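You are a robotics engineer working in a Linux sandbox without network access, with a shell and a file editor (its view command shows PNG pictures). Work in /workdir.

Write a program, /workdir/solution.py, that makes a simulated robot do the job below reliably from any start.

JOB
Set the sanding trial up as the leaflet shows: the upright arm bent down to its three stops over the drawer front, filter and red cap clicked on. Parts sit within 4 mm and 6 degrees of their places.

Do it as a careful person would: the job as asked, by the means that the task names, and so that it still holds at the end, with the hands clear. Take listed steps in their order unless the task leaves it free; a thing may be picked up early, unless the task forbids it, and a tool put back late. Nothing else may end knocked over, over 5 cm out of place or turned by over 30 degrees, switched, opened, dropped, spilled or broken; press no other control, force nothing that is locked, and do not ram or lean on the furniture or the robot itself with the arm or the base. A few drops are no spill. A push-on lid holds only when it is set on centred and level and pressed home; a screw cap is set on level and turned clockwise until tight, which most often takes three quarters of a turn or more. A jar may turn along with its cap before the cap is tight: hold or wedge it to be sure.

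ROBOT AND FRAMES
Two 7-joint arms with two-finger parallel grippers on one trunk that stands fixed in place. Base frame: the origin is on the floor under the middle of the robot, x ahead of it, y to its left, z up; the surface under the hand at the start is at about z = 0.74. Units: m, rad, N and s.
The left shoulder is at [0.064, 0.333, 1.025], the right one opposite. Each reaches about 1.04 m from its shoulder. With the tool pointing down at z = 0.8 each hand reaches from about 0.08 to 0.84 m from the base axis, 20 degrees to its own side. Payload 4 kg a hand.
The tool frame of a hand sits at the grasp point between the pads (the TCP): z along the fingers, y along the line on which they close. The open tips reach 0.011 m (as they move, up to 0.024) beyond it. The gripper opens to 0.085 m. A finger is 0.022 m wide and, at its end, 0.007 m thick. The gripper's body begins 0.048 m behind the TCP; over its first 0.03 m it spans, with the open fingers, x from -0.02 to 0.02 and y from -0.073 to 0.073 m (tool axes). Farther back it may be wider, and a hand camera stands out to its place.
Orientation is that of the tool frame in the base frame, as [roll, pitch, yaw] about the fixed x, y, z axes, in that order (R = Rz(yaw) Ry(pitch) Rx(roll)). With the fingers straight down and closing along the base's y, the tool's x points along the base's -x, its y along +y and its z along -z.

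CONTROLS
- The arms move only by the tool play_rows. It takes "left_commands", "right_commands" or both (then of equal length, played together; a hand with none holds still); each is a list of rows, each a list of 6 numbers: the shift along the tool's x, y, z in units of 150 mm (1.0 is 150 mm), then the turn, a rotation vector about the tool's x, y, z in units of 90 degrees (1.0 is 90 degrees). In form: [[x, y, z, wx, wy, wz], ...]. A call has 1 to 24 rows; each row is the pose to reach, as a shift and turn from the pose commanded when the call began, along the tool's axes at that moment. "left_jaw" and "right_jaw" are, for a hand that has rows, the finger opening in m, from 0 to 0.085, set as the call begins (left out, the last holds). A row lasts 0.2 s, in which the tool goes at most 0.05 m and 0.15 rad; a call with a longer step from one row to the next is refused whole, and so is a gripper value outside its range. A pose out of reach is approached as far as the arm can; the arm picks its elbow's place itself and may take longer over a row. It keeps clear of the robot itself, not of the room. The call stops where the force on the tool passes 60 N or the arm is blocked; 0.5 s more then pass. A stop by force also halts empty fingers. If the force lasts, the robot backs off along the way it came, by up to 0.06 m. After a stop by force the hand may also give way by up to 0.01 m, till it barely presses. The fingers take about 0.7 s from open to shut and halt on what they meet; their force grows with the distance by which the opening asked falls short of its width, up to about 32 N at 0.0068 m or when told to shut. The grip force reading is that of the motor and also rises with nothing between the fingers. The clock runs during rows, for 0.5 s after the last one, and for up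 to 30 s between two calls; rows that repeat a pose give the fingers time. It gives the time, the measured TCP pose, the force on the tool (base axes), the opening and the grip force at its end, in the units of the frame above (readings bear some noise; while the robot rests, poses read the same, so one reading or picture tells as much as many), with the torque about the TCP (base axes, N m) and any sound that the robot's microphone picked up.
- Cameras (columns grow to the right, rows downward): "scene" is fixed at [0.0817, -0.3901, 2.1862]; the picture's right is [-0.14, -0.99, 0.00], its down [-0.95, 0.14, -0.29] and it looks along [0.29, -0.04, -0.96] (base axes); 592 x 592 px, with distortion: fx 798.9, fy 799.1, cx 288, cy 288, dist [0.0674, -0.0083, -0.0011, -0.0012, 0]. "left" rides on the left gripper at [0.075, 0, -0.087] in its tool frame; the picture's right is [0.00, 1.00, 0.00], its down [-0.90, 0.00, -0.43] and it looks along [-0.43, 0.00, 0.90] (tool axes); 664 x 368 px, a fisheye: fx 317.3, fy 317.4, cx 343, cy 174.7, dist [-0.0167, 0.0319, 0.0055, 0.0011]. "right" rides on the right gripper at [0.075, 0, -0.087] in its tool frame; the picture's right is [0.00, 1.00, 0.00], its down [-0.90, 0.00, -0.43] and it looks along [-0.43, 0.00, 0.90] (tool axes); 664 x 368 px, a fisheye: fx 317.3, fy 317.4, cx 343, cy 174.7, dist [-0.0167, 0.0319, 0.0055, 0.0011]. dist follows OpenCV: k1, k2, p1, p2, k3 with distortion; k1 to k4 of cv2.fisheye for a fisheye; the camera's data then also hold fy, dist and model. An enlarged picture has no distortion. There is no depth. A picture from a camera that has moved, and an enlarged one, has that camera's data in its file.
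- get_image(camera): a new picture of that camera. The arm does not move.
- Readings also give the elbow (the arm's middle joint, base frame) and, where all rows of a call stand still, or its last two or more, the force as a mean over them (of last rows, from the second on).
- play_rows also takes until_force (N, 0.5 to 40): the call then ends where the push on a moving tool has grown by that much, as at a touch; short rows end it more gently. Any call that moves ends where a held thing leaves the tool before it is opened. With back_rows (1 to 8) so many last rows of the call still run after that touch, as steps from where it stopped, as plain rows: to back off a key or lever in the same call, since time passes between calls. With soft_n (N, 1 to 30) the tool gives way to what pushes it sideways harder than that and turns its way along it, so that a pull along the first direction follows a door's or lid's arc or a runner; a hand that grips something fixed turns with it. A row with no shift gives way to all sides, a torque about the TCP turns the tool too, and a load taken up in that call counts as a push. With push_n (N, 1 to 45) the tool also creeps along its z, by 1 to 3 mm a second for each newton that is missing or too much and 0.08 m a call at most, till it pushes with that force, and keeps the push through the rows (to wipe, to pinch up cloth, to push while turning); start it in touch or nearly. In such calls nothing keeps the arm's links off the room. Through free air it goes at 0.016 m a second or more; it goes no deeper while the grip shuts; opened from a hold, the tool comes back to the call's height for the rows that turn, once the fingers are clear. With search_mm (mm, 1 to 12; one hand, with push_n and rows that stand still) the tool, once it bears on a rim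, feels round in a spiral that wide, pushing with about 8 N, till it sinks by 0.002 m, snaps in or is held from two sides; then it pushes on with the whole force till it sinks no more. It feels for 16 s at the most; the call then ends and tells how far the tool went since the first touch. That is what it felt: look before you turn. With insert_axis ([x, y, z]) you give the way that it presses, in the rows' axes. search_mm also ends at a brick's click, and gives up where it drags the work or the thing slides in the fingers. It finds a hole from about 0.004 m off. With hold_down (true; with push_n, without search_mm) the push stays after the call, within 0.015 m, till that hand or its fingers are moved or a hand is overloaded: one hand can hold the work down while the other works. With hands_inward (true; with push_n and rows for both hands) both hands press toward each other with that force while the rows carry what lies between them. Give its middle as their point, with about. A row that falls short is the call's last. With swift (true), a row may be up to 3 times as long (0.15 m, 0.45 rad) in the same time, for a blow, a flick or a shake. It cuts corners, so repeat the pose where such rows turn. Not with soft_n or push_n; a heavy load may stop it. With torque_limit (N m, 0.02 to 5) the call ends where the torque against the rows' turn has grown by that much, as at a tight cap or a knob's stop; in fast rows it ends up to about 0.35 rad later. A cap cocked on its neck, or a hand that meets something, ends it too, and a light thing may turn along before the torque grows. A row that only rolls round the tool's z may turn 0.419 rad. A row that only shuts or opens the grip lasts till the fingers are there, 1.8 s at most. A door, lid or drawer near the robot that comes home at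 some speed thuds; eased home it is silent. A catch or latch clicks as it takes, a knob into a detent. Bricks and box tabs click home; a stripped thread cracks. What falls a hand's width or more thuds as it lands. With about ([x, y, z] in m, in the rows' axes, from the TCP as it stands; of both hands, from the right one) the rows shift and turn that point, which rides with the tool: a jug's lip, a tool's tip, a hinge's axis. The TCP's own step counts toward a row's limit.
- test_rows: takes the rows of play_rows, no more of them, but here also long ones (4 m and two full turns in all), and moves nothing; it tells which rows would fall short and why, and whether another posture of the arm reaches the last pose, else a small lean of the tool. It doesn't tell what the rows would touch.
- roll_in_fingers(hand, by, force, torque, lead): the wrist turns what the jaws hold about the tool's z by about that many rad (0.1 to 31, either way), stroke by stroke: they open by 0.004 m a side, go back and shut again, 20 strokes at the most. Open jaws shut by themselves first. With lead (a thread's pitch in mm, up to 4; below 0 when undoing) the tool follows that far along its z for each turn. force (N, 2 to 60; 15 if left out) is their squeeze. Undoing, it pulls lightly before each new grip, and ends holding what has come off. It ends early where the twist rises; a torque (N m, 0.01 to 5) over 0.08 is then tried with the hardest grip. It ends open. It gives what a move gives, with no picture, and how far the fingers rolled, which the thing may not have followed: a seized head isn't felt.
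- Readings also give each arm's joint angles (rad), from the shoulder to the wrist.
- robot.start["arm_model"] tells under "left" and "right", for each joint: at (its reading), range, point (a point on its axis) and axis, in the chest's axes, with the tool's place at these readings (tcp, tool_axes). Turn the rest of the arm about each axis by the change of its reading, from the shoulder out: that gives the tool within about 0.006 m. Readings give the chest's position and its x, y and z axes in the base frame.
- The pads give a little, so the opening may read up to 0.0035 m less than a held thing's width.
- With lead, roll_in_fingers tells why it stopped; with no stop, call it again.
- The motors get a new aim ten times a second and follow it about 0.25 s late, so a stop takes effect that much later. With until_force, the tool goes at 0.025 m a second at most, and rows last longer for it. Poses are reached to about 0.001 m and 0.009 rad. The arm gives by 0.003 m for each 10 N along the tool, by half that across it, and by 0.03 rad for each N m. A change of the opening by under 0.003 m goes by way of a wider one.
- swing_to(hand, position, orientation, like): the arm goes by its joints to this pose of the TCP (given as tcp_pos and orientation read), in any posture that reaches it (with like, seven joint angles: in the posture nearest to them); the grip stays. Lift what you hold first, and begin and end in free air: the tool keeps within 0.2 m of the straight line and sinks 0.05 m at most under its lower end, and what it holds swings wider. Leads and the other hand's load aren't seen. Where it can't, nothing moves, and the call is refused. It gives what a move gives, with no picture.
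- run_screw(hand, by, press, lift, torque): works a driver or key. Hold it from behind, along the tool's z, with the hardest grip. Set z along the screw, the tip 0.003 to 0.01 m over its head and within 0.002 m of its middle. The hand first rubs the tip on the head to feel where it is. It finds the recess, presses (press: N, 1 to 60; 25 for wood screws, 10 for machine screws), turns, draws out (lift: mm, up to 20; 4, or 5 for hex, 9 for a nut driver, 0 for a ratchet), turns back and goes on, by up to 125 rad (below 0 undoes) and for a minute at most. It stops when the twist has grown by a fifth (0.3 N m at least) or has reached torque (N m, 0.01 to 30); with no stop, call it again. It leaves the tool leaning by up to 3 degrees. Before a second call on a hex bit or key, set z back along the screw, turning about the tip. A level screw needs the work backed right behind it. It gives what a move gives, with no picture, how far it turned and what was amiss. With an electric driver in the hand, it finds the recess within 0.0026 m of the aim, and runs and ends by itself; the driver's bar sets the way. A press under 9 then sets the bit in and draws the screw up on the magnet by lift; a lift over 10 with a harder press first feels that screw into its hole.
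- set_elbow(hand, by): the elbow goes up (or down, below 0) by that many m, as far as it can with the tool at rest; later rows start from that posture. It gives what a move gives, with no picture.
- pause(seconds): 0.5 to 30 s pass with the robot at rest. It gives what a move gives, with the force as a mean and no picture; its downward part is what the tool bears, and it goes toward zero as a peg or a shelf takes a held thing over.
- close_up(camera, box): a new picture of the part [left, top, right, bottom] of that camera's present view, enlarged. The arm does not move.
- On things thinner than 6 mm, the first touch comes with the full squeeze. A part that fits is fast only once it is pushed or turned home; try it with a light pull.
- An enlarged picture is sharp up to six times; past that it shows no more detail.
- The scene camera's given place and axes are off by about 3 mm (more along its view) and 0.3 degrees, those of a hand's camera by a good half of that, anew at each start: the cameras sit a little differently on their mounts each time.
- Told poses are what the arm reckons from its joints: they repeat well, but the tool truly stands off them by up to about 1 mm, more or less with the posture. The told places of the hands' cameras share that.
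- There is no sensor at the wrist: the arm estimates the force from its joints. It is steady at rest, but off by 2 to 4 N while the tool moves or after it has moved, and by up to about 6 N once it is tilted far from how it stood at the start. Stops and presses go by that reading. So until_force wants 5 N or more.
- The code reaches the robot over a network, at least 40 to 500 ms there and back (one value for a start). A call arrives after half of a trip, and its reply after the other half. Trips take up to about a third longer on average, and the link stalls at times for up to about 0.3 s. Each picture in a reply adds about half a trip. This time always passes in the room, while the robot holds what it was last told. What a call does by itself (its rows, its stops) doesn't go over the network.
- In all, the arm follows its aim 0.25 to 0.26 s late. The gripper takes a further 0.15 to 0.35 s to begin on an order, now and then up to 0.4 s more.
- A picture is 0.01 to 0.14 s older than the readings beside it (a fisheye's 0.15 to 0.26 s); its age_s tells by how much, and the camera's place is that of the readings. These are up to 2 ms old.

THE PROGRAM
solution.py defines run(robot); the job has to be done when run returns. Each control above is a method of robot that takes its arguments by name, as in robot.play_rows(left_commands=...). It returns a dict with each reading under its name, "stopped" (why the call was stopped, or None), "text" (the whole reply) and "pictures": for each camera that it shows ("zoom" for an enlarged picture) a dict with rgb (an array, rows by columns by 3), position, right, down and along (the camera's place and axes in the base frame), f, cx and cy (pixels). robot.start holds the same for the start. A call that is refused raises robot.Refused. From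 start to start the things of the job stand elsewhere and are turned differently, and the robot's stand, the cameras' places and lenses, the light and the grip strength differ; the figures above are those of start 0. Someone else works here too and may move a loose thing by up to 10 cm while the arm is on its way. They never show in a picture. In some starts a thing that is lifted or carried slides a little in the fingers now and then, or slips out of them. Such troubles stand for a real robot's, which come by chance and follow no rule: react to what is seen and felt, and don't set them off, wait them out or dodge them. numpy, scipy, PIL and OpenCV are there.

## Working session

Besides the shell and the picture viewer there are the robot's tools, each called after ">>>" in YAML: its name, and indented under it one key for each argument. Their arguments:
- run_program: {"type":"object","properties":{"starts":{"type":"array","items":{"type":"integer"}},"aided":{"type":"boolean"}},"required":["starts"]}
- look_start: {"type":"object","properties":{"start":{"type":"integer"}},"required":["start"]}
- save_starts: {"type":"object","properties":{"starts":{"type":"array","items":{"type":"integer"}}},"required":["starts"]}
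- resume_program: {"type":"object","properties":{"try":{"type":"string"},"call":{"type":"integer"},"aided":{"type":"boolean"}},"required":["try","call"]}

Start 0 reads:
clock: 0.0
left_tcp_pos: [0.3756, -0.0198, 1.0529]
left_orientation: [3.142, 0.0, 3.14]
left_force: [0.0, 0.0, 0.0]
left_moment: [0.0, 0.0, 0.0]
left_opening: 0.0851
left_finger_force: 0.0
left_joint angles: [0.867, 0.391, 0.051, 1.342, -0.019, 1.408, 2.325]
left_elbow: [0.1681, 0.2111, 1.4141]
right_tcp_pos: [0.3908, -0.4899, 1.1029]
right_orientation: [-3.141, -0.002, 3.142]
right_force: [0.0, 0.0, 0.0]
right_moment: [0.0, 0.0, 0.0]
right_opening: 0.0851
right_finger_force: 0.1
right_joint angles: [0.084, 0.136, 0.634, 1.552, -0.08, 1.482, -2.59]
right_elbow: [0.1212, -0.3309, 1.4409]
chest position: [-0.0, -0.0001, 1.0247]
chest axes: [[1.0, -0.0002, 0.0], [0.0002, 1.0, 0.0], [0.0, 0.0, 1.0]]
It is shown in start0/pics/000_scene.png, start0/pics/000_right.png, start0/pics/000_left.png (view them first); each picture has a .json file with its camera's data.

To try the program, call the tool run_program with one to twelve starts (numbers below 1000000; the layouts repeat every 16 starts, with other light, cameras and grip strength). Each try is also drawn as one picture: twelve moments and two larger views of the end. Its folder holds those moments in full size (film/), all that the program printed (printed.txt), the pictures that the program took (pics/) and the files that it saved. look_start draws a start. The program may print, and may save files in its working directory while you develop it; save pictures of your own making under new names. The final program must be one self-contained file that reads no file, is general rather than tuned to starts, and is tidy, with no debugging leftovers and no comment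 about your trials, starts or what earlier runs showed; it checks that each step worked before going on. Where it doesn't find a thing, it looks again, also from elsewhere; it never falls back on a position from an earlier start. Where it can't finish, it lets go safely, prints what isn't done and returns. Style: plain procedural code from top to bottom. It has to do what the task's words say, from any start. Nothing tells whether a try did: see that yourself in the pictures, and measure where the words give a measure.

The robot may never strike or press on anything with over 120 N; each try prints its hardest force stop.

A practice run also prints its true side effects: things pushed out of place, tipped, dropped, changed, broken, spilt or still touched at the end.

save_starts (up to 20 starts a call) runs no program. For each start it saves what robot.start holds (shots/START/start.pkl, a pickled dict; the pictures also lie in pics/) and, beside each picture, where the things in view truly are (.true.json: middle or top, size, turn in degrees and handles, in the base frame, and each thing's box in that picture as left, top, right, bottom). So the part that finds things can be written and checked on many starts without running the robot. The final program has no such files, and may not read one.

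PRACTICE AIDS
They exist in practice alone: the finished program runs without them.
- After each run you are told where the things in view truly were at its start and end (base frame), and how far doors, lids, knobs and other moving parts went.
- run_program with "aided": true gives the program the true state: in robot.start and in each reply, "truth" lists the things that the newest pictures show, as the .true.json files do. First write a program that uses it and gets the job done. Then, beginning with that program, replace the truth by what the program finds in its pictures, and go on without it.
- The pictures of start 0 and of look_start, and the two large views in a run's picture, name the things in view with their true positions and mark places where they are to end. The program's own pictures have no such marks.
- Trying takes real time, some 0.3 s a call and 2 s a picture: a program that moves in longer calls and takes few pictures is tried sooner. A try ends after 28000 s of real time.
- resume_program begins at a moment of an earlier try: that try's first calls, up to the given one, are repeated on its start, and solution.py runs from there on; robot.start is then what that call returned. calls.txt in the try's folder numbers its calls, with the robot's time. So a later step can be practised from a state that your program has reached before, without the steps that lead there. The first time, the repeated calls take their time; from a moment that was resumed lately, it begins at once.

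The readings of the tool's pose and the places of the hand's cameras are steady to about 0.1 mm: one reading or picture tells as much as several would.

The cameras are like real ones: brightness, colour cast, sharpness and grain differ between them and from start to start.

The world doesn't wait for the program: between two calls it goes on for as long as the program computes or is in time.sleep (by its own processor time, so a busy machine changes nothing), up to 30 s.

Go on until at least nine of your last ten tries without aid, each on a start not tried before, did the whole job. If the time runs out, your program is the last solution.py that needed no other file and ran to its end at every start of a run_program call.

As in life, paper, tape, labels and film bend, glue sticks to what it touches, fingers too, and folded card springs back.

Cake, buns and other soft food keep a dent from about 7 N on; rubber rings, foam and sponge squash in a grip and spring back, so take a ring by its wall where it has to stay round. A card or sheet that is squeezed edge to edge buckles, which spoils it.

```bash
cd /workdir; ls -laR . | head -50; cat start0/pics/*.json; nproc; free -g; python3 -c "import cv2, scipy, numpy; print(cv2.__version__, scipy.__version__, numpy.__version__)"
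```

```text
.:
total 16
drwxr-xr-x  4 agent agent 4096 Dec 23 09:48 .
drwxr-xr-x 22 root  root  4096 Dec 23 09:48 ..
drwxr-xr-x  2 agent agent 4096 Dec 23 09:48 pics
drwxr-xr-x  3 agent agent 4096 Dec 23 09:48 start0

./pics:
total 8
drwxr-xr-x 2 agent agent 4096 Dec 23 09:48 .
drwxr-xr-x 4 agent agent 4096 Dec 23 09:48 ..

./start0:
total 12
drwxr-xr-x 3 agent agent 4096 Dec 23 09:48 .
drwxr-xr-x 4 agent agent 4096 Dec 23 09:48 ..
drwxr-xr-x 2 agent agent 4096 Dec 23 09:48 pics

./start0/pics:
total 1216
drwxr-xr-x 2 agent agent   4096 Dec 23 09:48 .
drwxr-xr-x 3 agent agent   4096 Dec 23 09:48 ..
-rw-r--r-- 1 agent agent    271 Jan  1  1970 000_left.json
-rw-r--r-- 1 agent agent 366887 Jan  1  1970 000_left.png
-rw-r--r-- 1 agent agent    271 Jan  1  1970 000_right.json
-rw-r--r-- 1 agent agent 364253 Jan  1  1970 000_right.png
-rw-r--r-- 1 agent agent    277 Jan  1  1970 000_scene.json
-rw-r--r-- 1 agent agent 490954 Jan  1  1970 000_scene.png
{"position": [0.3002, -0.0198, 1.1403], "right": [0.0008, 1.0, 0.002], "down": [0.9034, -0.0016, 0.4289], "along": [0.4289, 0.0015, -0.9034], "f": 317.3, "cx": 343.0, "cy": 174.7, "fy": 317.4, "dist": [-0.0167, 0.0319, 0.0055, 0.0011], "model": "fisheye", "age_s": 0.205}{"position": [0.3159, -0.4891, 1.19], "right": [-0.0001, 1.0, 0.0017], "down": [0.9039, -0.0007, 0.4279], "along": [0.4279, 0.0016, -0.9039], "f": 317.3, "cx": 343.0, "cy": 174.7, "fy": 317.4, "dist": [-0.0167, 0.0319, 0.0055, 0.0011], "model": "fisheye", "age_s": 0.234}{"position": [0.0817, -0.3901, 2.1862], "right": [-0.1414, -0.99, 0.0], "down": [-0.948, 0.1354, -0.2882], "along": [0.2853, -0.0407, -0.9576], "f": 798.9, "cx": 288.0, "cy": 288.0, "fy": 799.1, "dist": [0.0674, -0.0083, -0.0011, -0.0012, 0], "model": "radial", "age_s": 0.094}2
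               total        used        free      shared  buff/cache   available
Mem:               3           0           3           0           0           3
Swap:              0           0           0
4.12.0 1.16.1 2.3.5
```

View /workdir/start0/pics/000_scene.png

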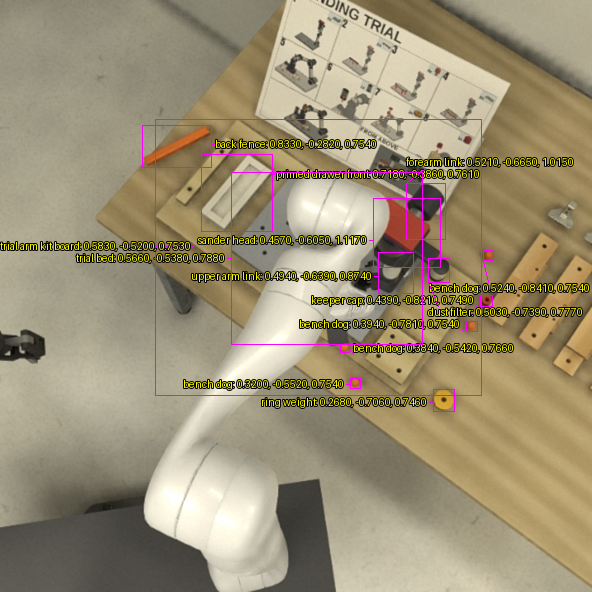

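View /workdir/start0/pics/000_right.png

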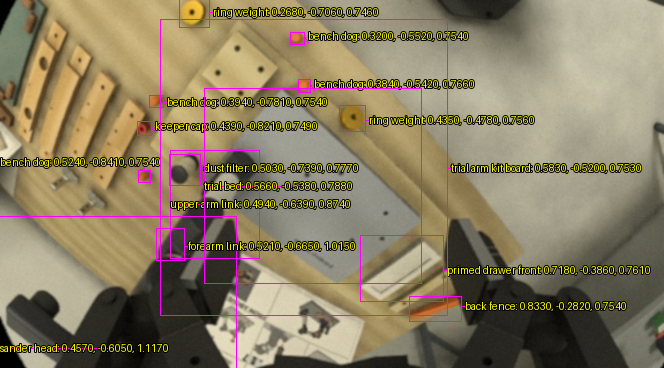

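View /workdir/start0/pics/000_left.png

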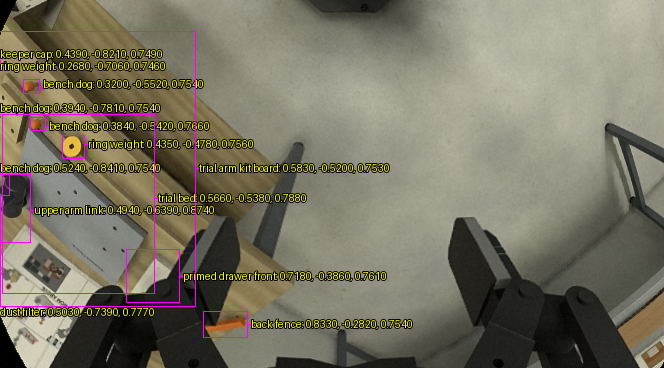

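>>> save_starts:
  starts: [0,1,2,3,4,5,6,7,8,9,10,11,12,13,14,15]

```text
shots/0: start.pkl, pics/000_scene.true.json, pics/000_right.true.json, pics/000_left.true.json
shots/1: start.pkl, pics/000_scene.true.json, pics/000_right.true.json, pics/000_left.true.json
shots/2: start.pkl, pics/000_scene.true.json, pics/000_right.true.json, pics/000_left.true.json
shots/3: start.pkl, pics/000_scene.true.json, pics/000_right.true.json, pics/000_left.true.json
shots/4: start.pkl, pics/000_scene.true.json, pics/000_right.true.json, pics/000_left.true.json
shots/5: start.pkl, pics/000_scene.true.json, pics/000_right.true.json, pics/000_left.true.json
shots/6: start.pkl, pics/000_scene.true.json, pics/000_right.true.json, pics/000_left.true.json
shots/7: start.pkl, pics/000_scene.true.json, pics/000_right.true.json, pics/000_left.true.json
shots/8: start.pkl, pics/000_scene.true.json, pics/000_right.true.json, pics/000_left.true.json
shots/9: start.pkl, pics/000_scene.true.json, pics/000_right.true.json, pics/000_left.true.json
shots/10: start.pkl, pics/000_scene.true.json, pics/000_right.true.json, pics/000_left.true.json
shots/11: start.pkl, pics/000_scene.true.json, pics/000_right.true.json, pics/000_left.true.json
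shots/12: start.pkl, pics/000_scene.true.json, pics/000_right.true.json, pics/000_left.true.json
shots/13: start.pkl, pics/000_scene.true.json, pics/000_right.true.json, pics/000_left.true.json
shots/14: start.pkl, pics/000_scene.true.json, pics/000_right.true.json, pics/000_left.true.json
shots/15: start.pkl, pics/000_scene.true.json, pics/000_right.true.json, pics/000_left.true.json
```

>>> look_start:
  start: 1

```text
clock: 0.0
left_tcp_pos: [0.5334, 0.1052, 1.0208]
left_orientation: [-3.141, 0.0, -3.14]
left_force: [0.0, 0.0, 0.0]
left_moment: [0.0, 0.0, 0.0]
left_opening: 0.0851
left_finger_force: 0.0
left_joint angles: [0.143, 0.599, -0.56, 1.201, 0.307, 1.424, 2.473]
left_elbow: [0.2931, 0.303, 1.374]
right_tcp_pos: [0.4709, -0.272, 1.0859]
right_orientation: [-3.141, 0.0, -3.141]
right_force: [0.0, 0.0, 0.0]
right_moment: [0.0, 0.0, 0.0]
right_opening: 0.0851
right_finger_force: 0.1
right_joint angles: [-0.642, 0.527, -1.309, 1.417, 0.508, 1.573, 2.515]
right_elbow: [0.219, -0.4611, 1.3922]
chest position: [0.0001, -0.0001, 1.0248]
chest axes: [[1.0, 0.0004, 0.0], [-0.0004, 1.0, 0.0], [0.0, 0.0, 1.0]]
pictures: runs/002_start1/pics/000_scene.png, runs/002_start1/pics/000_right.png, runs/002_start1/pics/000_left.png
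```

```bash
cd /workdir; ls -R shots/0; cat shots/0/pics/000_scene.true.json; echo; python3 -c "
import pickle
s=pickle.load(open('shots/0/start.pkl','rb'))
for k,v in s.items():
    if k!='pictures': print(k, v)
for k,v in s['pictures'].items():
    print(k,{a:b for a,b in v.items() if a!='rgb'})
"
```

```text
shots/0:
pics
start.pkl

shots/0/pics:
000_left.json
000_left.png
000_left.true.json
000_right.json
000_right.png
000_right.true.json
000_scene.json
000_scene.png
000_scene.true.json
{"time_s": 0.0, "things": [{"name": "bench dog", "centre": [0.32, -0.552, 0.754], "size": [0.016, 0.016, 0.028], "yaw": -19.0, "tilt": 0, "foot_top_z": [0.74, 0.768], "box": [350, 378, 360, 388]}, {"name": "bench dog", "centre": [0.524, -0.841, 0.754], "size": [0.016, 0.016, 0.028], "yaw": -71.0, "tilt": 0, "foot_top_z": [0.74, 0.768], "box": [483, 250, 493, 260]}, {"name": "bench dog", "centre": [0.384, -0.542, 0.766], "size": [0.016, 0.016, 0.028], "yaw": 161.0, "tilt": 0, "foot_top_z": [0.752, 0.78], "box": [340, 344, 349, 352]}, {"name": "bench dog", "centre": [0.394, -0.781, 0.754], "size": [0.016, 0.016, 0.028], "yaw": 58.0, "tilt": 0, "foot_top_z": [0.74, 0.768], "box": [466, 321, 477, 331]}, {"name": "back fence", "centre": [0.833, -0.282, 0.754], "size": [0.14, 0.016, 0.028], "yaw": 112.0, "tilt": 0, "foot_top_z": [0.74, 0.768], "box": [142, 125, 211, 167]}, {"name": "primed drawer front", "centre": [0.718, -0.386, 0.761], "size": [0.15, 0.058, 0.018], "yaw": -45.0, "tilt": 0, "foot_top_z": [0.752, 0.77], "box": [201, 154, 272, 231]}, {"name": "ring weight", "centre": [0.268, -0.706, 0.746], "size": [0.036, 0.034, 0.012], "yaw": -179.0, "tilt": 0, "foot_top_z": [0.74, 0.752], "box": [433, 389, 454, 411]}, {"name": "ring weight", "centre": [0.435, -0.478, 0.756], "size": [0.036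, 0.034, 0.012], "yaw": 45.0, "tilt": 41, "foot_top_z": [0.74, 0.772]}, {"name": "keeper cap", "centre": [0.439, -0.821, 0.749], "size": [0.018, 0.018, 0.018], "yaw": 43.0, "tilt": 180, "foot_top_z": [0.74, 0.758], "box": [480, 295, 492, 306]}, {"name": "dust filter", "centre": [0.503, -0.739, 0.777], "size": [0.031, 0.031, 0.05], "yaw": -135.0, "tilt": 0, "foot_top_z": [0.752, 0.802], "box": [428, 258, 449, 282]}, {"name": "sander head", "centre": [0.457, -0.605, 1.117], "handles": [[0.458, -0.603, 1.122]], "moves": "turns", "axis": [-0.71, 0.71, 0.0], "pivot": [0.458, -0.603, 1.072], "now": -0.0, "shut_open": [0.0, 70.0], "box": [373, 198, 440, 267]}, {"name": "forearm link", "centre": [0.521, -0.665, 1.015], "handles": [[0.523, -0.668, 1.009]], "moves": "turns", "axis": [-0.71, 0.71, 0.0], "pivot": [0.458, -0.603, 0.947], "now": -0.0, "shut_open": [0.0, 90.0], "box": [406, 183, 445, 239]}, {"name": "upper arm link", "centre": [0.494, -0.639, 0.874], "handles": [[0.494, -0.639, 0.874]], "moves": "turns", "axis": [-0.71, 0.71, 0.0], "pivot": [0.458, -0.603, 0.802], "now": -0.0, "shut_open": [0.0, 20.0], "box": [378, 252, 413, 293]}, {"name": "trial bed", "centre": [0.566, -0.538, 0.788], "size": [0.3, 0.2, 0.072], "yaw": -135.0, "tilt": 0, "foot_top_z": [0.752, 0.824], "box": [231, 172, 422, 344]}, {"name": "trial arm kit board", "centre": [0.583, -0.52, 0.753], "size": [0.58, 0.26, 0.027], "yaw": -135.0, "tilt": 0, "foot_top_z": [0.74, 0.767], "box": [155, 119, 481, 395]}]}
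stopped None
text clock: 0.0
left_tcp_pos: [0.3756, -0.0198, 1.0529]
left_orientation: [3.142, 0.0, 3.14]
left_force: [0.0, 0.0, 0.0]
left_moment: [0.0, 0.0, 0.0]
left_opening: 0.0851
left_finger_force: 0.0
left_joint angles: [0.867, 0.391, 0.051, 1.342, -0.019, 1.408, 2.325]
left_elbow: [0.1681, 0.2111, 1.4141]
right_tcp_pos: [0.3908, -0.4899, 1.1029]
right_orientation: [-3.141, -0.002, 3.142]
right_force: [0.0, 0.0, 0.0]
right_moment: [0.0, 0.0, 0.0]
right_opening: 0.0851
right_finger_force: 0.1
right_joint angles: [0.084, 0.136, 0.634, 1.552, -0.08, 1.482, -2.59]
right_elbow: [0.1212, -0.3309, 1.4409]
chest position: [-0.0, -0.0001, 1.0247]
chest axes: [[1.0, -0.0002, 0.0], [0.0002, 1.0, 0.0], [0.0, 0.0, 1.0]]
clock 0.0
left_tcp_pos [0.3756, -0.0198, 1.0529]
left_orientation [3.142, 0.0, 3.14]
left_force [0.0, 0.0, 0.0]
left_moment [0.0, 0.0, 0.0]
left_opening 0.0851
left_finger_force 0.0
left_joint angles [0.867, 0.391, 0.051, 1.342, -0.019, 1.408, 2.325]
left_elbow [0.1681, 0.2111, 1.4141]
right_tcp_pos [0.3908, -0.4899, 1.1029]
right_orientation [-3.141, -0.002, 3.142]
right_force [0.0, 0.0, 0.0]
right_moment [0.0, 0.0, 0.0]
right_opening 0.0851
right_finger_force 0.1
right_joint angles [0.084, 0.136, 0.634, 1.552, -0.08, 1.482, -2.59]
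right_elbow [0.1212, -0.3309, 1.4409]
chest position [-0.0, -0.0001, 1.0247]
chest axes [[1.0, -0.0002, 0.0], [0.0002, 1.0, 0.0], [0.0, 0.0, 1.0]]
arm_model {'left': {'at': [0.86778, 0.39165, 0.05149, 1.34233, -0.01955, 1.40883, 2.32565], 'range': [[-3.05433, 3.05433], [-2.19911, 2.19911], [-3.05433, 3.05433], [0.03491, 2.53073], [-3.05433, 3.05433], [-2.04204, 2.04204], [-3.05433, 3.05433]], 'point': [[0.06, 0.33, -0.1284], [0.0641, 0.3335, 0.0], [0.1209, 0.2763, 0.1944], [0.1682, 0.2107, 0.3888], [0.3043, 0.0564, 0.3549], [0.3757, -0.0199, 0.3377], [0.3755, -0.0199, 0.1703]], 'axis': [[0.0, 0.0, -1.0], [0.7629, 0.6465, 0.0], [0.2468, -0.2913, 0.9243], [0.7312, 0.6819, 0.0196], [0.6754, -0.7195, -0.162], [0.7291, 0.6844, 0.0003], [-0.0002, 0.0007, -1.0]], 'slides': [False, False, False, False, False, False, False], 'tcp': [0.3755, -0.0198, 0.0282], 'tool_axes': [[-1.0, 0.0011, 0.0002], [0.0011, 1.0, 0.0007], [-0.0002, 0.0007, -1.0]]}, 'right': {'at': [0.0843, 0.13631, 0.63338, 1.55107, -0.08063, 1.48213, -2.58989], 'range': [[-3.05433, 3.05433], [-2.19911, 2.19911], [-3.05433, 3.05433], [0.03491, 2.53073], [-3.05433, 3.05433], [-2.04204, 2.04204], [-3.05433, 3.05433]], 'point': [[0.06, -0.33, -0.1284], [0.0605, -0.3354, 0.0], [0.0895, -0.3393, 0.2084], [0.1213, -0.3315, 0.4163], [0.3013, -0.4349, 0.397], [0.3913, -0.49, 0.3875], [0.3911, -0.4898, 0.22]], 'axis': [[0.0, 0.0, 1.0], [-0.0842, 0.9964, 0.0], [-0.1355, -0.0114, -0.9907], [0.5164, 0.8526, -0.0805], [-0.8481, 0.5222, 0.0901], [0.5243, 0.8516, -0.0003], [0.0016, -0.0006, 1.0]], 'slides': [False, False, False, False, False, False, False], 'tcp': [0.3909, -0.4897, 0.078], 'tool_axes': [[-1.0, 0.0002, 0.0016], [0.0002, 1.0, 0.0006], [-0.0016, 0.0006, -1.0]]}}
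scene {'position': array([ 0.0817, -0.3901,  2.1862]), 'right': array([-0.1414, -0.99  ,  0.    ]), 'down': array([-0.948 ,  0.1354, -0.2882]), 'along': array([ 0.2853, -0.0407, -0.9576]), 'f': 798.9, 'cx': 288.0, 'cy': 288.0, 'fy': 799.1, 'dist': array([ 0.0674, -0.0083, -0.0011, -0.0012,  0.    ]), 'model': 'radial', 'age_s': 0.094}
right {'position': array([ 0.3159, -0.4891,  1.19  ]), 'right': array([-1.0e-04,  1.0e+00,  1.7e-03]), 'down': array([ 9.039e-01, -7.000e-04,  4.279e-01]), 'along': array([ 0.4279,  0.0016, -0.9039]), 'f': 317.3, 'cx': 343.0, 'cy': 174.7, 'fy': 317.4, 'dist': array([-0.0167,  0.0319,  0.0055,  0.0011]), 'model': 'fisheye', 'age_s': 0.234}
left {'position': array([ 0.3002, -0.0198,  1.1403]), 'right': array([8.e-04, 1.e+00, 2.e-03]), 'down': array([ 0.9034, -0.0016,  0.4289]), 'along': array([ 0.4289,  0.0015, -0.9034]), 'f': 317.3, 'cx': 343.0, 'cy': 174.7, 'fy': 317.4, 'dist': array([-0.0167,  0.0319,  0.0055,  0.0011]), 'model': 'fisheye', 'age_s': 0.205}
```

```bash
cd /workdir; mkdir -p my; python3 -c "
import pickle, numpy as np, cv2
ims=[]
for i in range(16):
    s=pickle.load(open(f'shots/{i}/start.pkl','rb'))
    im=s['pictures']['scene']['rgb'].copy()
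    cv2.putText(im,str(i),(10,30),0,1,(255,0,0),2)
    print(i,im.shape,s['left_tcp_pos'],s['right_tcp_pos'],s['pictures']['scene']['position'])
    ims.append(cv2.resize(im,(592,592)))
for k in range(4):
    g=np.vstack([np.hstack(ims[4*k:4*k+2]),np.hstack(ims[4*k+2:4*k+4])])
    cv2.imwrite(f'my/grid{k}.png',g[...,::-1])
"
```

```text
0 (592, 592, 3) [0.3756, -0.0198, 1.0529] [0.3908, -0.4899, 1.1029] [ 0.0817 -0.3901  2.1862]
1 (592, 592, 3) [0.5334, 0.1052, 1.0208] [0.4709, -0.272, 1.0859] [0.3366 0.0072 1.8589]
2 (592, 592, 3) [0.4335, 0.1535, 1.0899] [0.4754, -0.2634, 0.9989] [ 0.1319 -0.0263  1.8021]
3 (592, 592, 3) [0.4301, 0.1628, 1.0649] [0.36, -0.1077, 1.1031] [0.1339 0.8042 1.4293]
4 (592, 592, 3) [0.4919, 0.2309, 1.0584] [0.4076, -0.2142, 1.1034] [0.1436 0.9333 1.1991]
5 (592, 592, 3) [0.53, 0.1208, 1.0259] [0.471, -0.2714, 1.0084] [ 0.0952 -0.8041  1.1347]
6 (592, 592, 3) [0.451, -0.0891, 1.0708] [0.391, -0.4902, 1.1054] [ 0.2206 -0.4541  1.8263]
7 (592, 592, 3) [0.4524, -0.0863, 1.0786] [0.204, -0.7723, 1.0316] [ 0.2442 -0.3806  1.8469]
8 (592, 592, 3) [0.5284, 0.1275, 1.0303] [0.4942, -0.227, 1.0449] [ 0.1328 -0.0404  1.8184]
9 (592, 592, 3) [0.3042, 0.4505, 1.0829] [0.376, 0.0176, 1.0526] [0.0428 0.2237 2.1819]
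10 (592, 592, 3) [0.3743, 0.0405, 1.0505] [0.5025, -0.3752, 1.0028] [0.1823 0.8591 1.205 ]
11 (592, 592, 3) [0.3748, 0.0347, 1.0472] [0.4432, -0.3145, 1.0473] [ 0.0771 -0.1383  1.7595]
12 (592, 592, 3) [0.4403, 0.1318, 1.0948] [0.5241, -0.3451, 1.0077] [ 0.0336 -0.1269  2.1448]
13 (592, 592, 3) [0.4462, 0.1127, 1.0824] [0.4673, -0.2789, 1.0461] [1.3000e-03 2.0890e-01 1.7505e+00]
14 (592, 592, 3) [0.5347, -0.0975, 1.0183] [0.269, -0.3739, 1.0594] [ 0.3869 -0.2107  1.8431]
15 (592, 592, 3) [0.5363, 0.089, 1.0085] [0.5269, -0.3791, 1.0355] [ 0.2629 -0.0883  1.8096]
```

View /workdir/my/grid0.png

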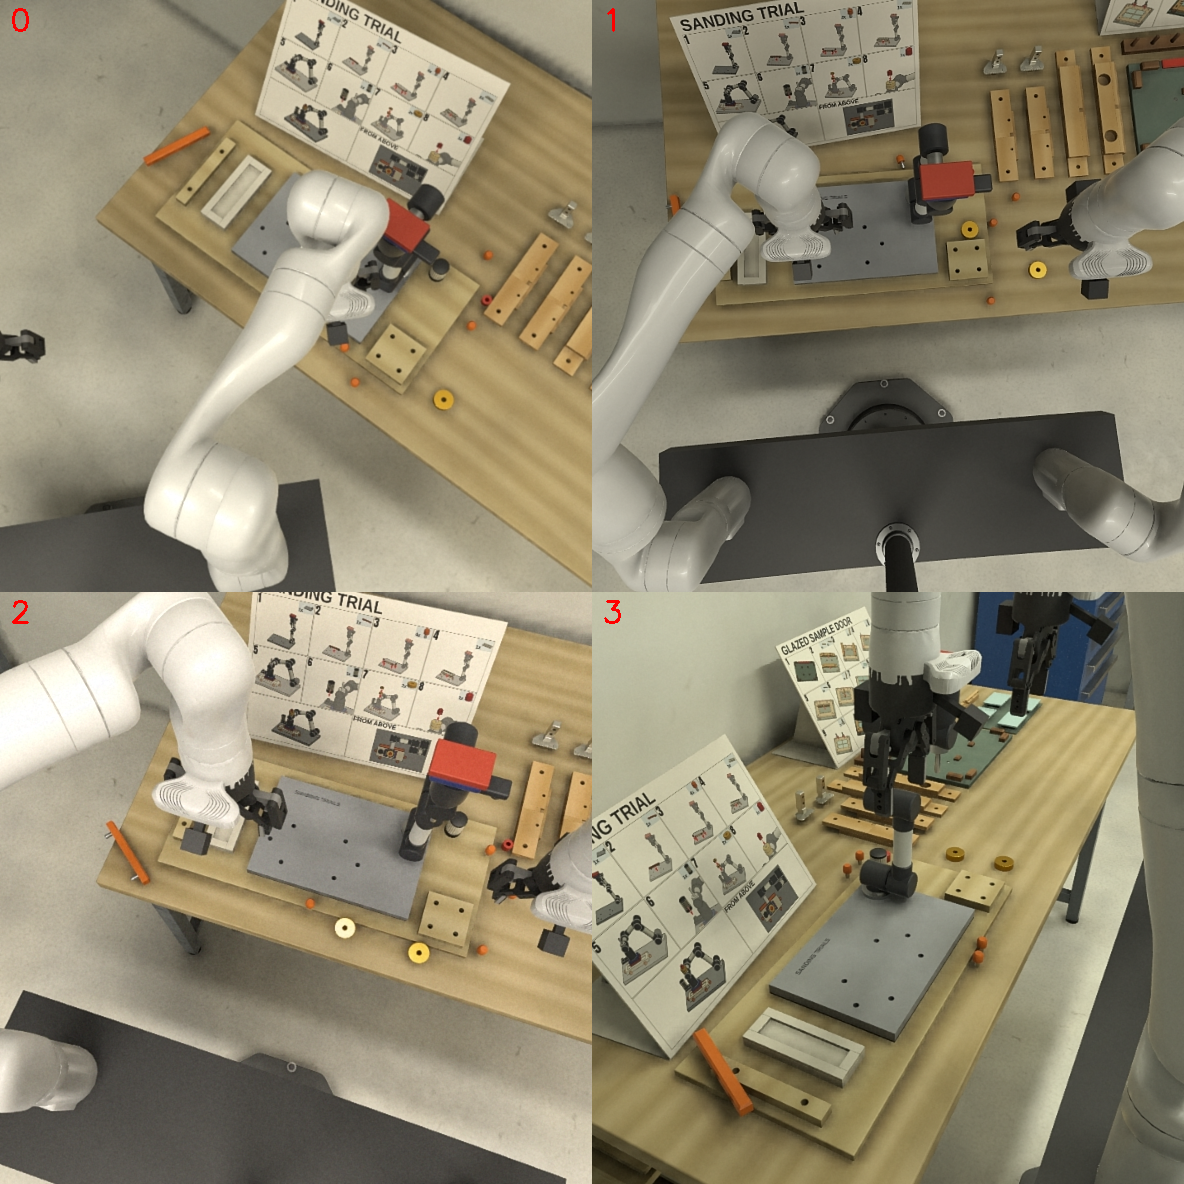

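View /workdir/my/grid1.png

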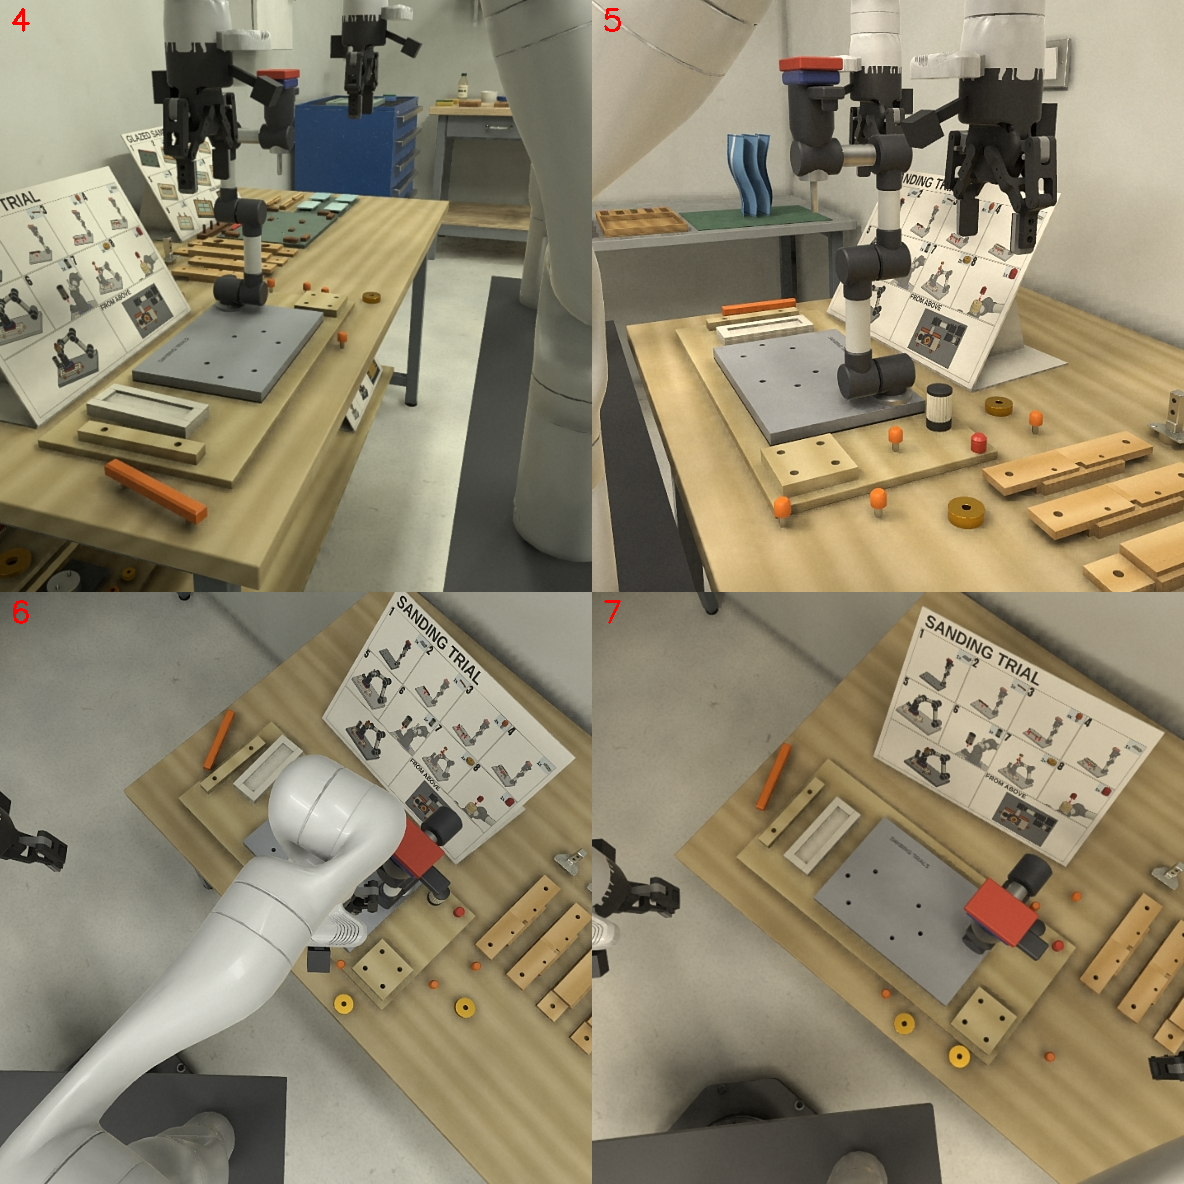

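View /workdir/my/grid2.png

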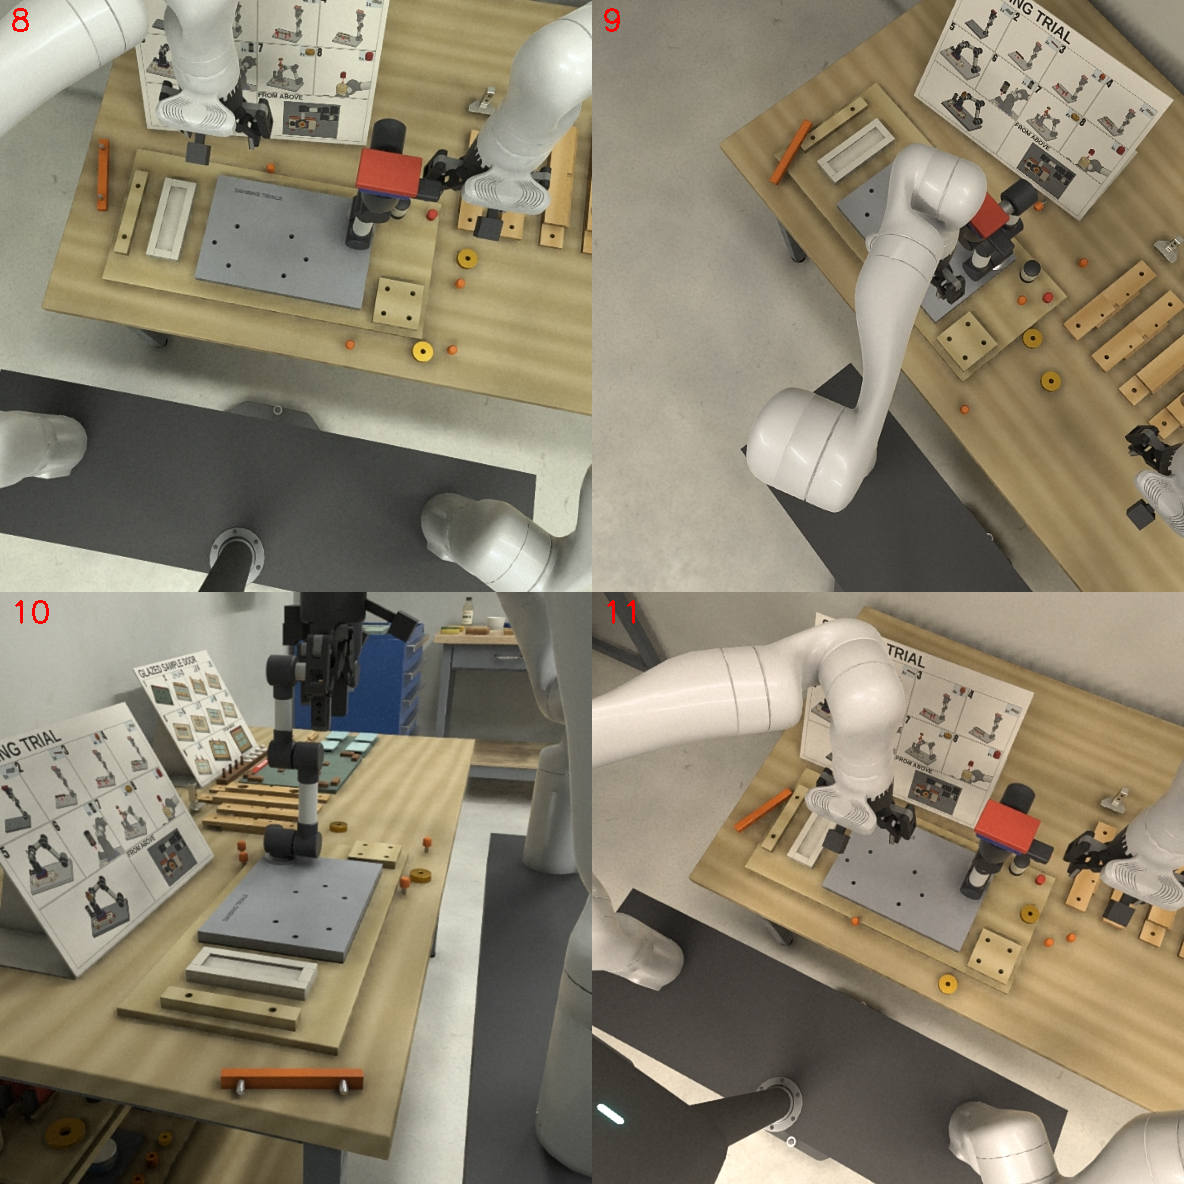

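View /workdir/my/grid3.png

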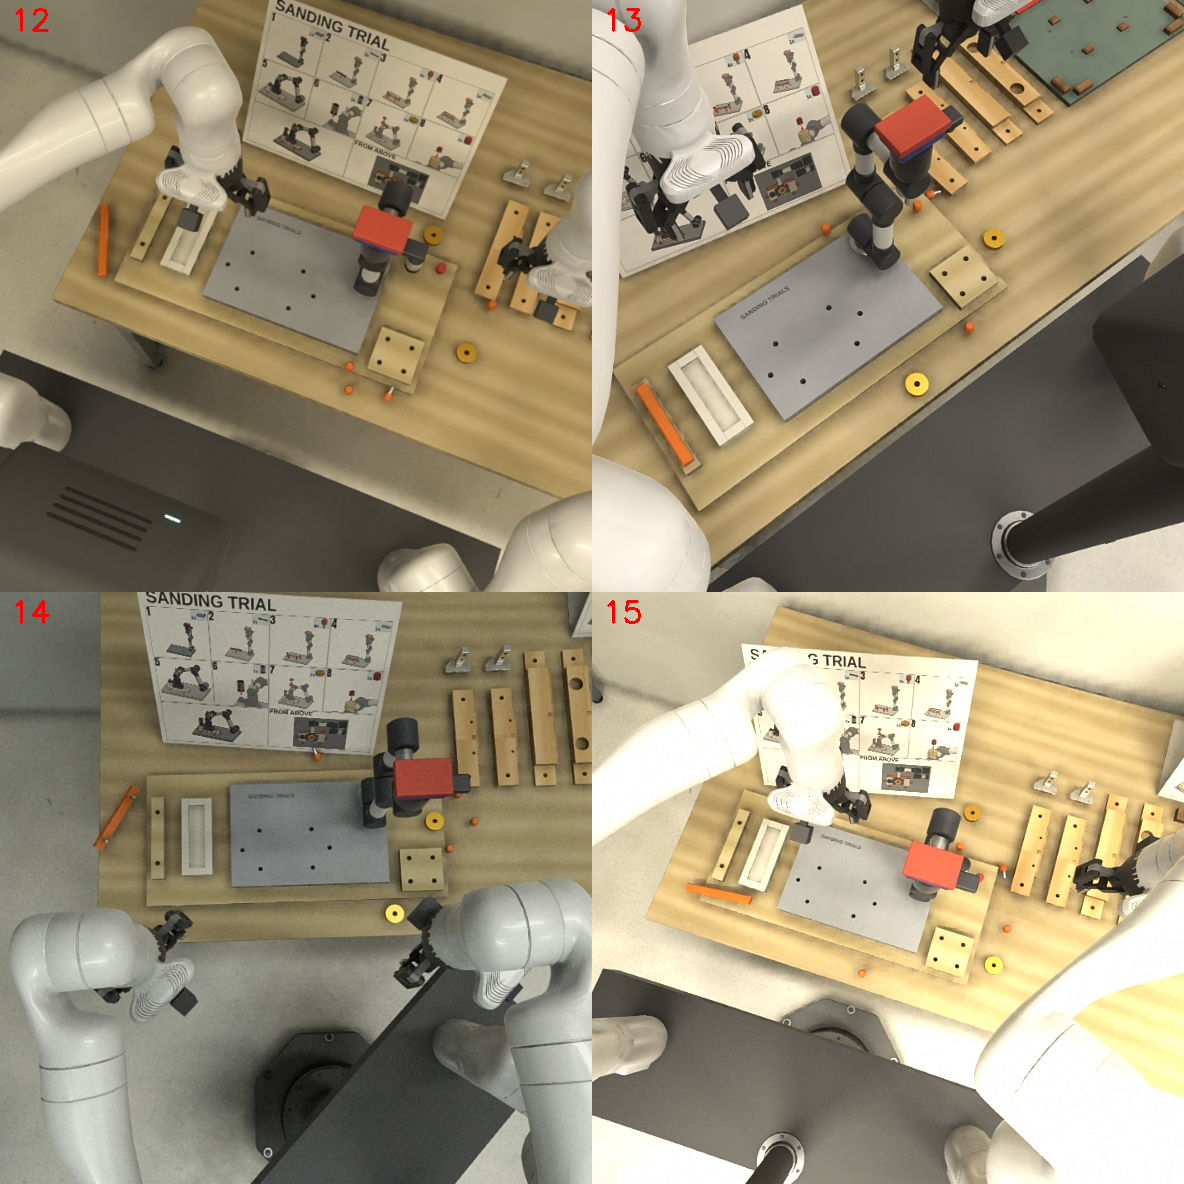

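```bash
cd /workdir; cat > my/tab.py <<'E'
import json,numpy as np
for i in range(16):
    th={}
    L=[]
    for c in ['scene','right','left']:
        for t in json.load(open(f'shots/{i}/pics/000_{c}.true.json'))['things']:
            k=(t['name'],tuple(t['centre']))
            if k not in th: th[k]=t
    bed=[t for t in th.values() if t['name']=='trial bed'][0]
    y=np.radians(bed['yaw']); R=np.array([[np.cos(y),-np.sin(y),0],[np.sin(y),np.cos(y),0],[0,0,1]]); o=np.array(bed['centre']); o[2]=0
    print('start',i,'bed',bed['centre'],bed['yaw'],bed['foot_top_z'])
    for t in sorted(th.values(),key=lambda t:t['name']):
        if t['name'] in('trial bed',) : continue
        if 'pivot' in t and i>0: continue
        p=R.T@(np.array(t['centre'])-o)
        if 'pivot' in t: print('   ',t['name'],p.round(3),'piv',(R.T@(np.array(t['pivot'])-o)).round(3),'ax',(R.T@t['axis']).round(2),'h',(R.T@(np.array(t['handles'][0])-o)).round(3))
        else: print('   ',t['name'][:12],p.round(3),'yaw',(t['yaw']-bed['yaw']+180)%360-180,'tilt',t['tilt'],t['foot_top_z'], t['size'] if i==0 else '')
E
python3 my/tab.py
cat > solution.py <<'E'
import numpy as np, cv2
def run(robot):
    for k,b in enumerate([(280,0,590,290),(310,30,410,130),(380,60,480,160),(430,90,530,190),(480,120,580,220),(290,80,390,180),(340,110,440,210),(390,140,490,240),(450,170,550,270),(280,130,380,230),(385,180,485,280),(350,240,500,390),(210,210,420,420)]):
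        r=robot.close_up(camera='scene',box=list(b))
        print({a:(b if a!='rgb' else b.shape) for a,b in r['pictures']['zoom'].items()})
    print(r['text'])
E
```

```text
start 0 bed [0.566, -0.538, 0.788] -135.0 [0.752, 0.824]
    back fence [-0.37   0.008  0.754] yaw -113.0 tilt 0 [0.74, 0.768] [0.14, 0.016, 0.028]
    bench dog [ 0.184 -0.164  0.754] yaw 116.0 tilt 0 [0.74, 0.768] [0.016, 0.016, 0.028]
    bench dog [0.244 0.185 0.754] yaw 64.0 tilt 0 [0.74, 0.768] [0.016, 0.016, 0.028]
    bench dog [ 0.132 -0.126  0.766] yaw -64.0 tilt 0 [0.752, 0.78] [0.016, 0.016, 0.028]
    bench dog [0.293 0.05  0.754] yaw -167.0 tilt 0 [0.74, 0.768] [0.016, 0.016, 0.028]
    dust filter [0.187 0.098 0.777] yaw 0.0 tilt 0 [0.752, 0.802] [0.031, 0.031, 0.05]
    forearm link [0.122 0.058 1.015] piv [ 0.122 -0.03   0.947] ax [-0. -1.  0.] h [0.122 0.062 1.009]
    keeper cap [0.29  0.11  0.749] yaw 178.0 tilt 180 [0.74, 0.758] [0.018, 0.018, 0.018]
    primed drawe [-0.215  0.     0.761] yaw 90.0 tilt 0 [0.752, 0.77] [0.15, 0.058, 0.018]
    ring weight [ 0.33  -0.092  0.746] yaw -44.0 tilt 0 [0.74, 0.752] [0.036, 0.034, 0.012]
    ring weight [ 0.05  -0.135  0.756] yaw -180.0 tilt 41 [0.74, 0.772] [0.036, 0.034, 0.012]
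    sander head [ 0.124 -0.03   1.117] piv [ 0.122 -0.03   1.072] ax [-0. -1.  0.] h [ 0.122 -0.03   1.122]
    trial arm ki [-0.025 -0.001  0.753] yaw 0.0 tilt 0 [0.74, 0.767] [0.58, 0.26, 0.027]
    upper arm link [0.122 0.021 0.874] piv [ 0.122 -0.03   0.802] ax [-0. -1.  0.] h [0.122 0.021 0.874]
start 1 bed [0.58, 0.02, 0.788] -90.0 [0.752, 0.824]
    back fence [-0.389  0.039  0.748] yaw 97.0 tilt 90 [0.74, 0.756] 
    bench dog [ 0.254 -0.167  0.754] yaw 111.0 tilt 0 [0.74, 0.768] 
    bench dog [0.329 0.048 0.754] yaw -98.0 tilt 0 [0.74, 0.768] 
    bench dog [ 0.276 -0.003  0.754] yaw -73.0 tilt 0 [0.74, 0.768] 
    bench dog [0.095 0.148 0.748] yaw 16.0 tilt 90 [0.737, 0.759] 
    dust filter [0.187 0.098 0.777] yaw 0.0 tilt 0 [0.752, 0.802] 
    keeper cap [0.237 0.108 0.761] yaw 0.0 tilt 0 [0.752, 0.77] 
    leaflet [-0.075  0.299  0.873] yaw 6.0 tilt 0 [0.74, 1.005] 
    primed drawe [-0.232 -0.018  0.761] yaw -93.0 tilt 0 [0.752, 0.77] 
    ring weight [ 0.225 -0.014  0.758] yaw 169.0 tilt 0 [0.752, 0.764] 
    ring weight [ 0.361 -0.109  0.746] yaw -113.0 tilt 0 [0.74, 0.752] 
    trial arm ki [-0.025  0.     0.753] yaw 0.0 tilt 0 [0.74, 0.767] 
start 2 bed [0.58, 0.02, 0.788] -90.0 [0.752, 0.824]
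    back fence [-0.377 -0.135  0.748] yaw 142.0 tilt 90 [0.74, 0.756] 
    bench dog [ 0.286 -0.111  0.754] yaw -134.0 tilt 0 [0.74, 0.768] 
    bench dog [0.316 0.006 0.754] yaw 60.0 tilt 0 [0.74, 0.768] 
    bench dog [-0.021 -0.127  0.766] yaw -98.0 tilt 0 [0.752, 0.78] 
    bench dog [0.258 0.071 0.766] yaw 86.0 tilt 0 [0.752, 0.78] 
    door rail [0.322 0.185 0.749] yaw 90.0 tilt 0 [0.74, 0.758] 
    dust filter [0.187 0.098 0.777] yaw 0.0 tilt 0 [0.752, 0.802] 
    keeper cap [0.289 0.1   0.749] yaw -16.0 tilt 180 [0.74, 0.758] 
    primed drawe [-0.215  0.     0.761] yaw 90.0 tilt 0 [0.752, 0.77] 
    ring weight [ 0.05  -0.145  0.752] yaw -29.0 tilt 23 [0.737, 0.767] 
    ring weight [ 0.184 -0.147  0.752] yaw 114.0 tilt 21 [0.738, 0.766] 
    trial arm ki [-0.025  0.     0.753] yaw 0.0 tilt 0 [0.74, 0.767] 
start 3 bed [0.48, 0.12, 0.788] -90.0 [0.752, 0.824]
    back fence [-0.3    0.063  0.767] yaw 62.0 tilt 0 [0.753, 0.781] 
    bench dog [0.218 0.153 0.754] yaw -161.0 tilt 0 [0.74, 0.768] 
    bench dog [ 0.053 -0.142  0.754] yaw -170.0 tilt 0 [0.74, 0.768] 
    bench dog [ 0.087 -0.136  0.754] yaw 75.0 tilt 0 [0.74, 0.768] 
    bench dog [0.169 0.152 0.754] yaw 162.0 tilt 0 [0.74, 0.768] 
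    dust filter [0.187 0.098 0.777] yaw 0.0 tilt 0 [0.752, 0.802] 
    keeper cap [0.237 0.108 0.761] yaw 0.0 tilt 0 [0.752, 0.77] 
    leaflet [-0.1    0.264  0.873] yaw 5.0 tilt 0 [0.74, 1.005] 
    primed drawe [-0.215  0.     0.761] yaw 90.0 tilt 0 [0.752, 0.77] 
    ring weight [ 0.337 -0.09   0.746] yaw 61.0 tilt 0 [0.74, 0.752] 
    ring weight [0.324 0.003 0.746] yaw -47.0 tilt 0 [0.74, 0.752] 
    trial arm ki [-0.025  0.     0.753] yaw 0.0 tilt 0 [0.74, 0.767] 
start 4 bed [0.53, 0.07, 0.788] -90.0 [0.752, 0.824]
    back fence [-0.364 -0.061  0.754] yaw 73.0 tilt 0 [0.74, 0.768] 
    bench dog [ 0.079 -0.153  0.754] yaw 57.0 tilt 0 [0.74, 0.768] 
    bench dog [ 0.274 -0.067  0.754] yaw -105.0 tilt 0 [0.74, 0.768] 
    bench dog [ 0.292 -0.024  0.754] yaw 129.0 tilt 0 [0.74, 0.768] 
    bench dog [0.256 0.039 0.766] yaw 118.0 tilt 0 [0.752, 0.78] 
    dust filter [0.187 0.098 0.777] yaw 0.0 tilt 0 [0.752, 0.802] 
    keeper cap [0.248 0.121 0.761] yaw 115.0 tilt 0 [0.752, 0.77] 
    leaflet [-0.071  0.252  0.873] yaw 0.0 tilt 0 [0.74, 1.005] 
    primed drawe [-0.225  0.029  0.761] yaw 86.0 tilt 0 [0.752, 0.77] 
    ring weight [ 0.308 -0.152  0.746] yaw -103.0 tilt 0 [0.74, 0.752] 
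    ring weight [0.186 0.214 0.746] yaw -64.0 tilt 0 [0.74, 0.752] 
    trial arm ki [-0.025  0.     0.753] yaw 0.0 tilt 0 [0.74, 0.767] Traceback (most recent call last):
  File "/workdir/my/tab.py", line 9, in <module>
    bed=[t for t in th.values() if t['name']=='trial bed'][0]
        ~~~~~~~~~~~~~~~~~~~~~~~~~~~~~~~~~~~~~~~~~~~~~~~~~~^^^
IndexError: list index out of range
```

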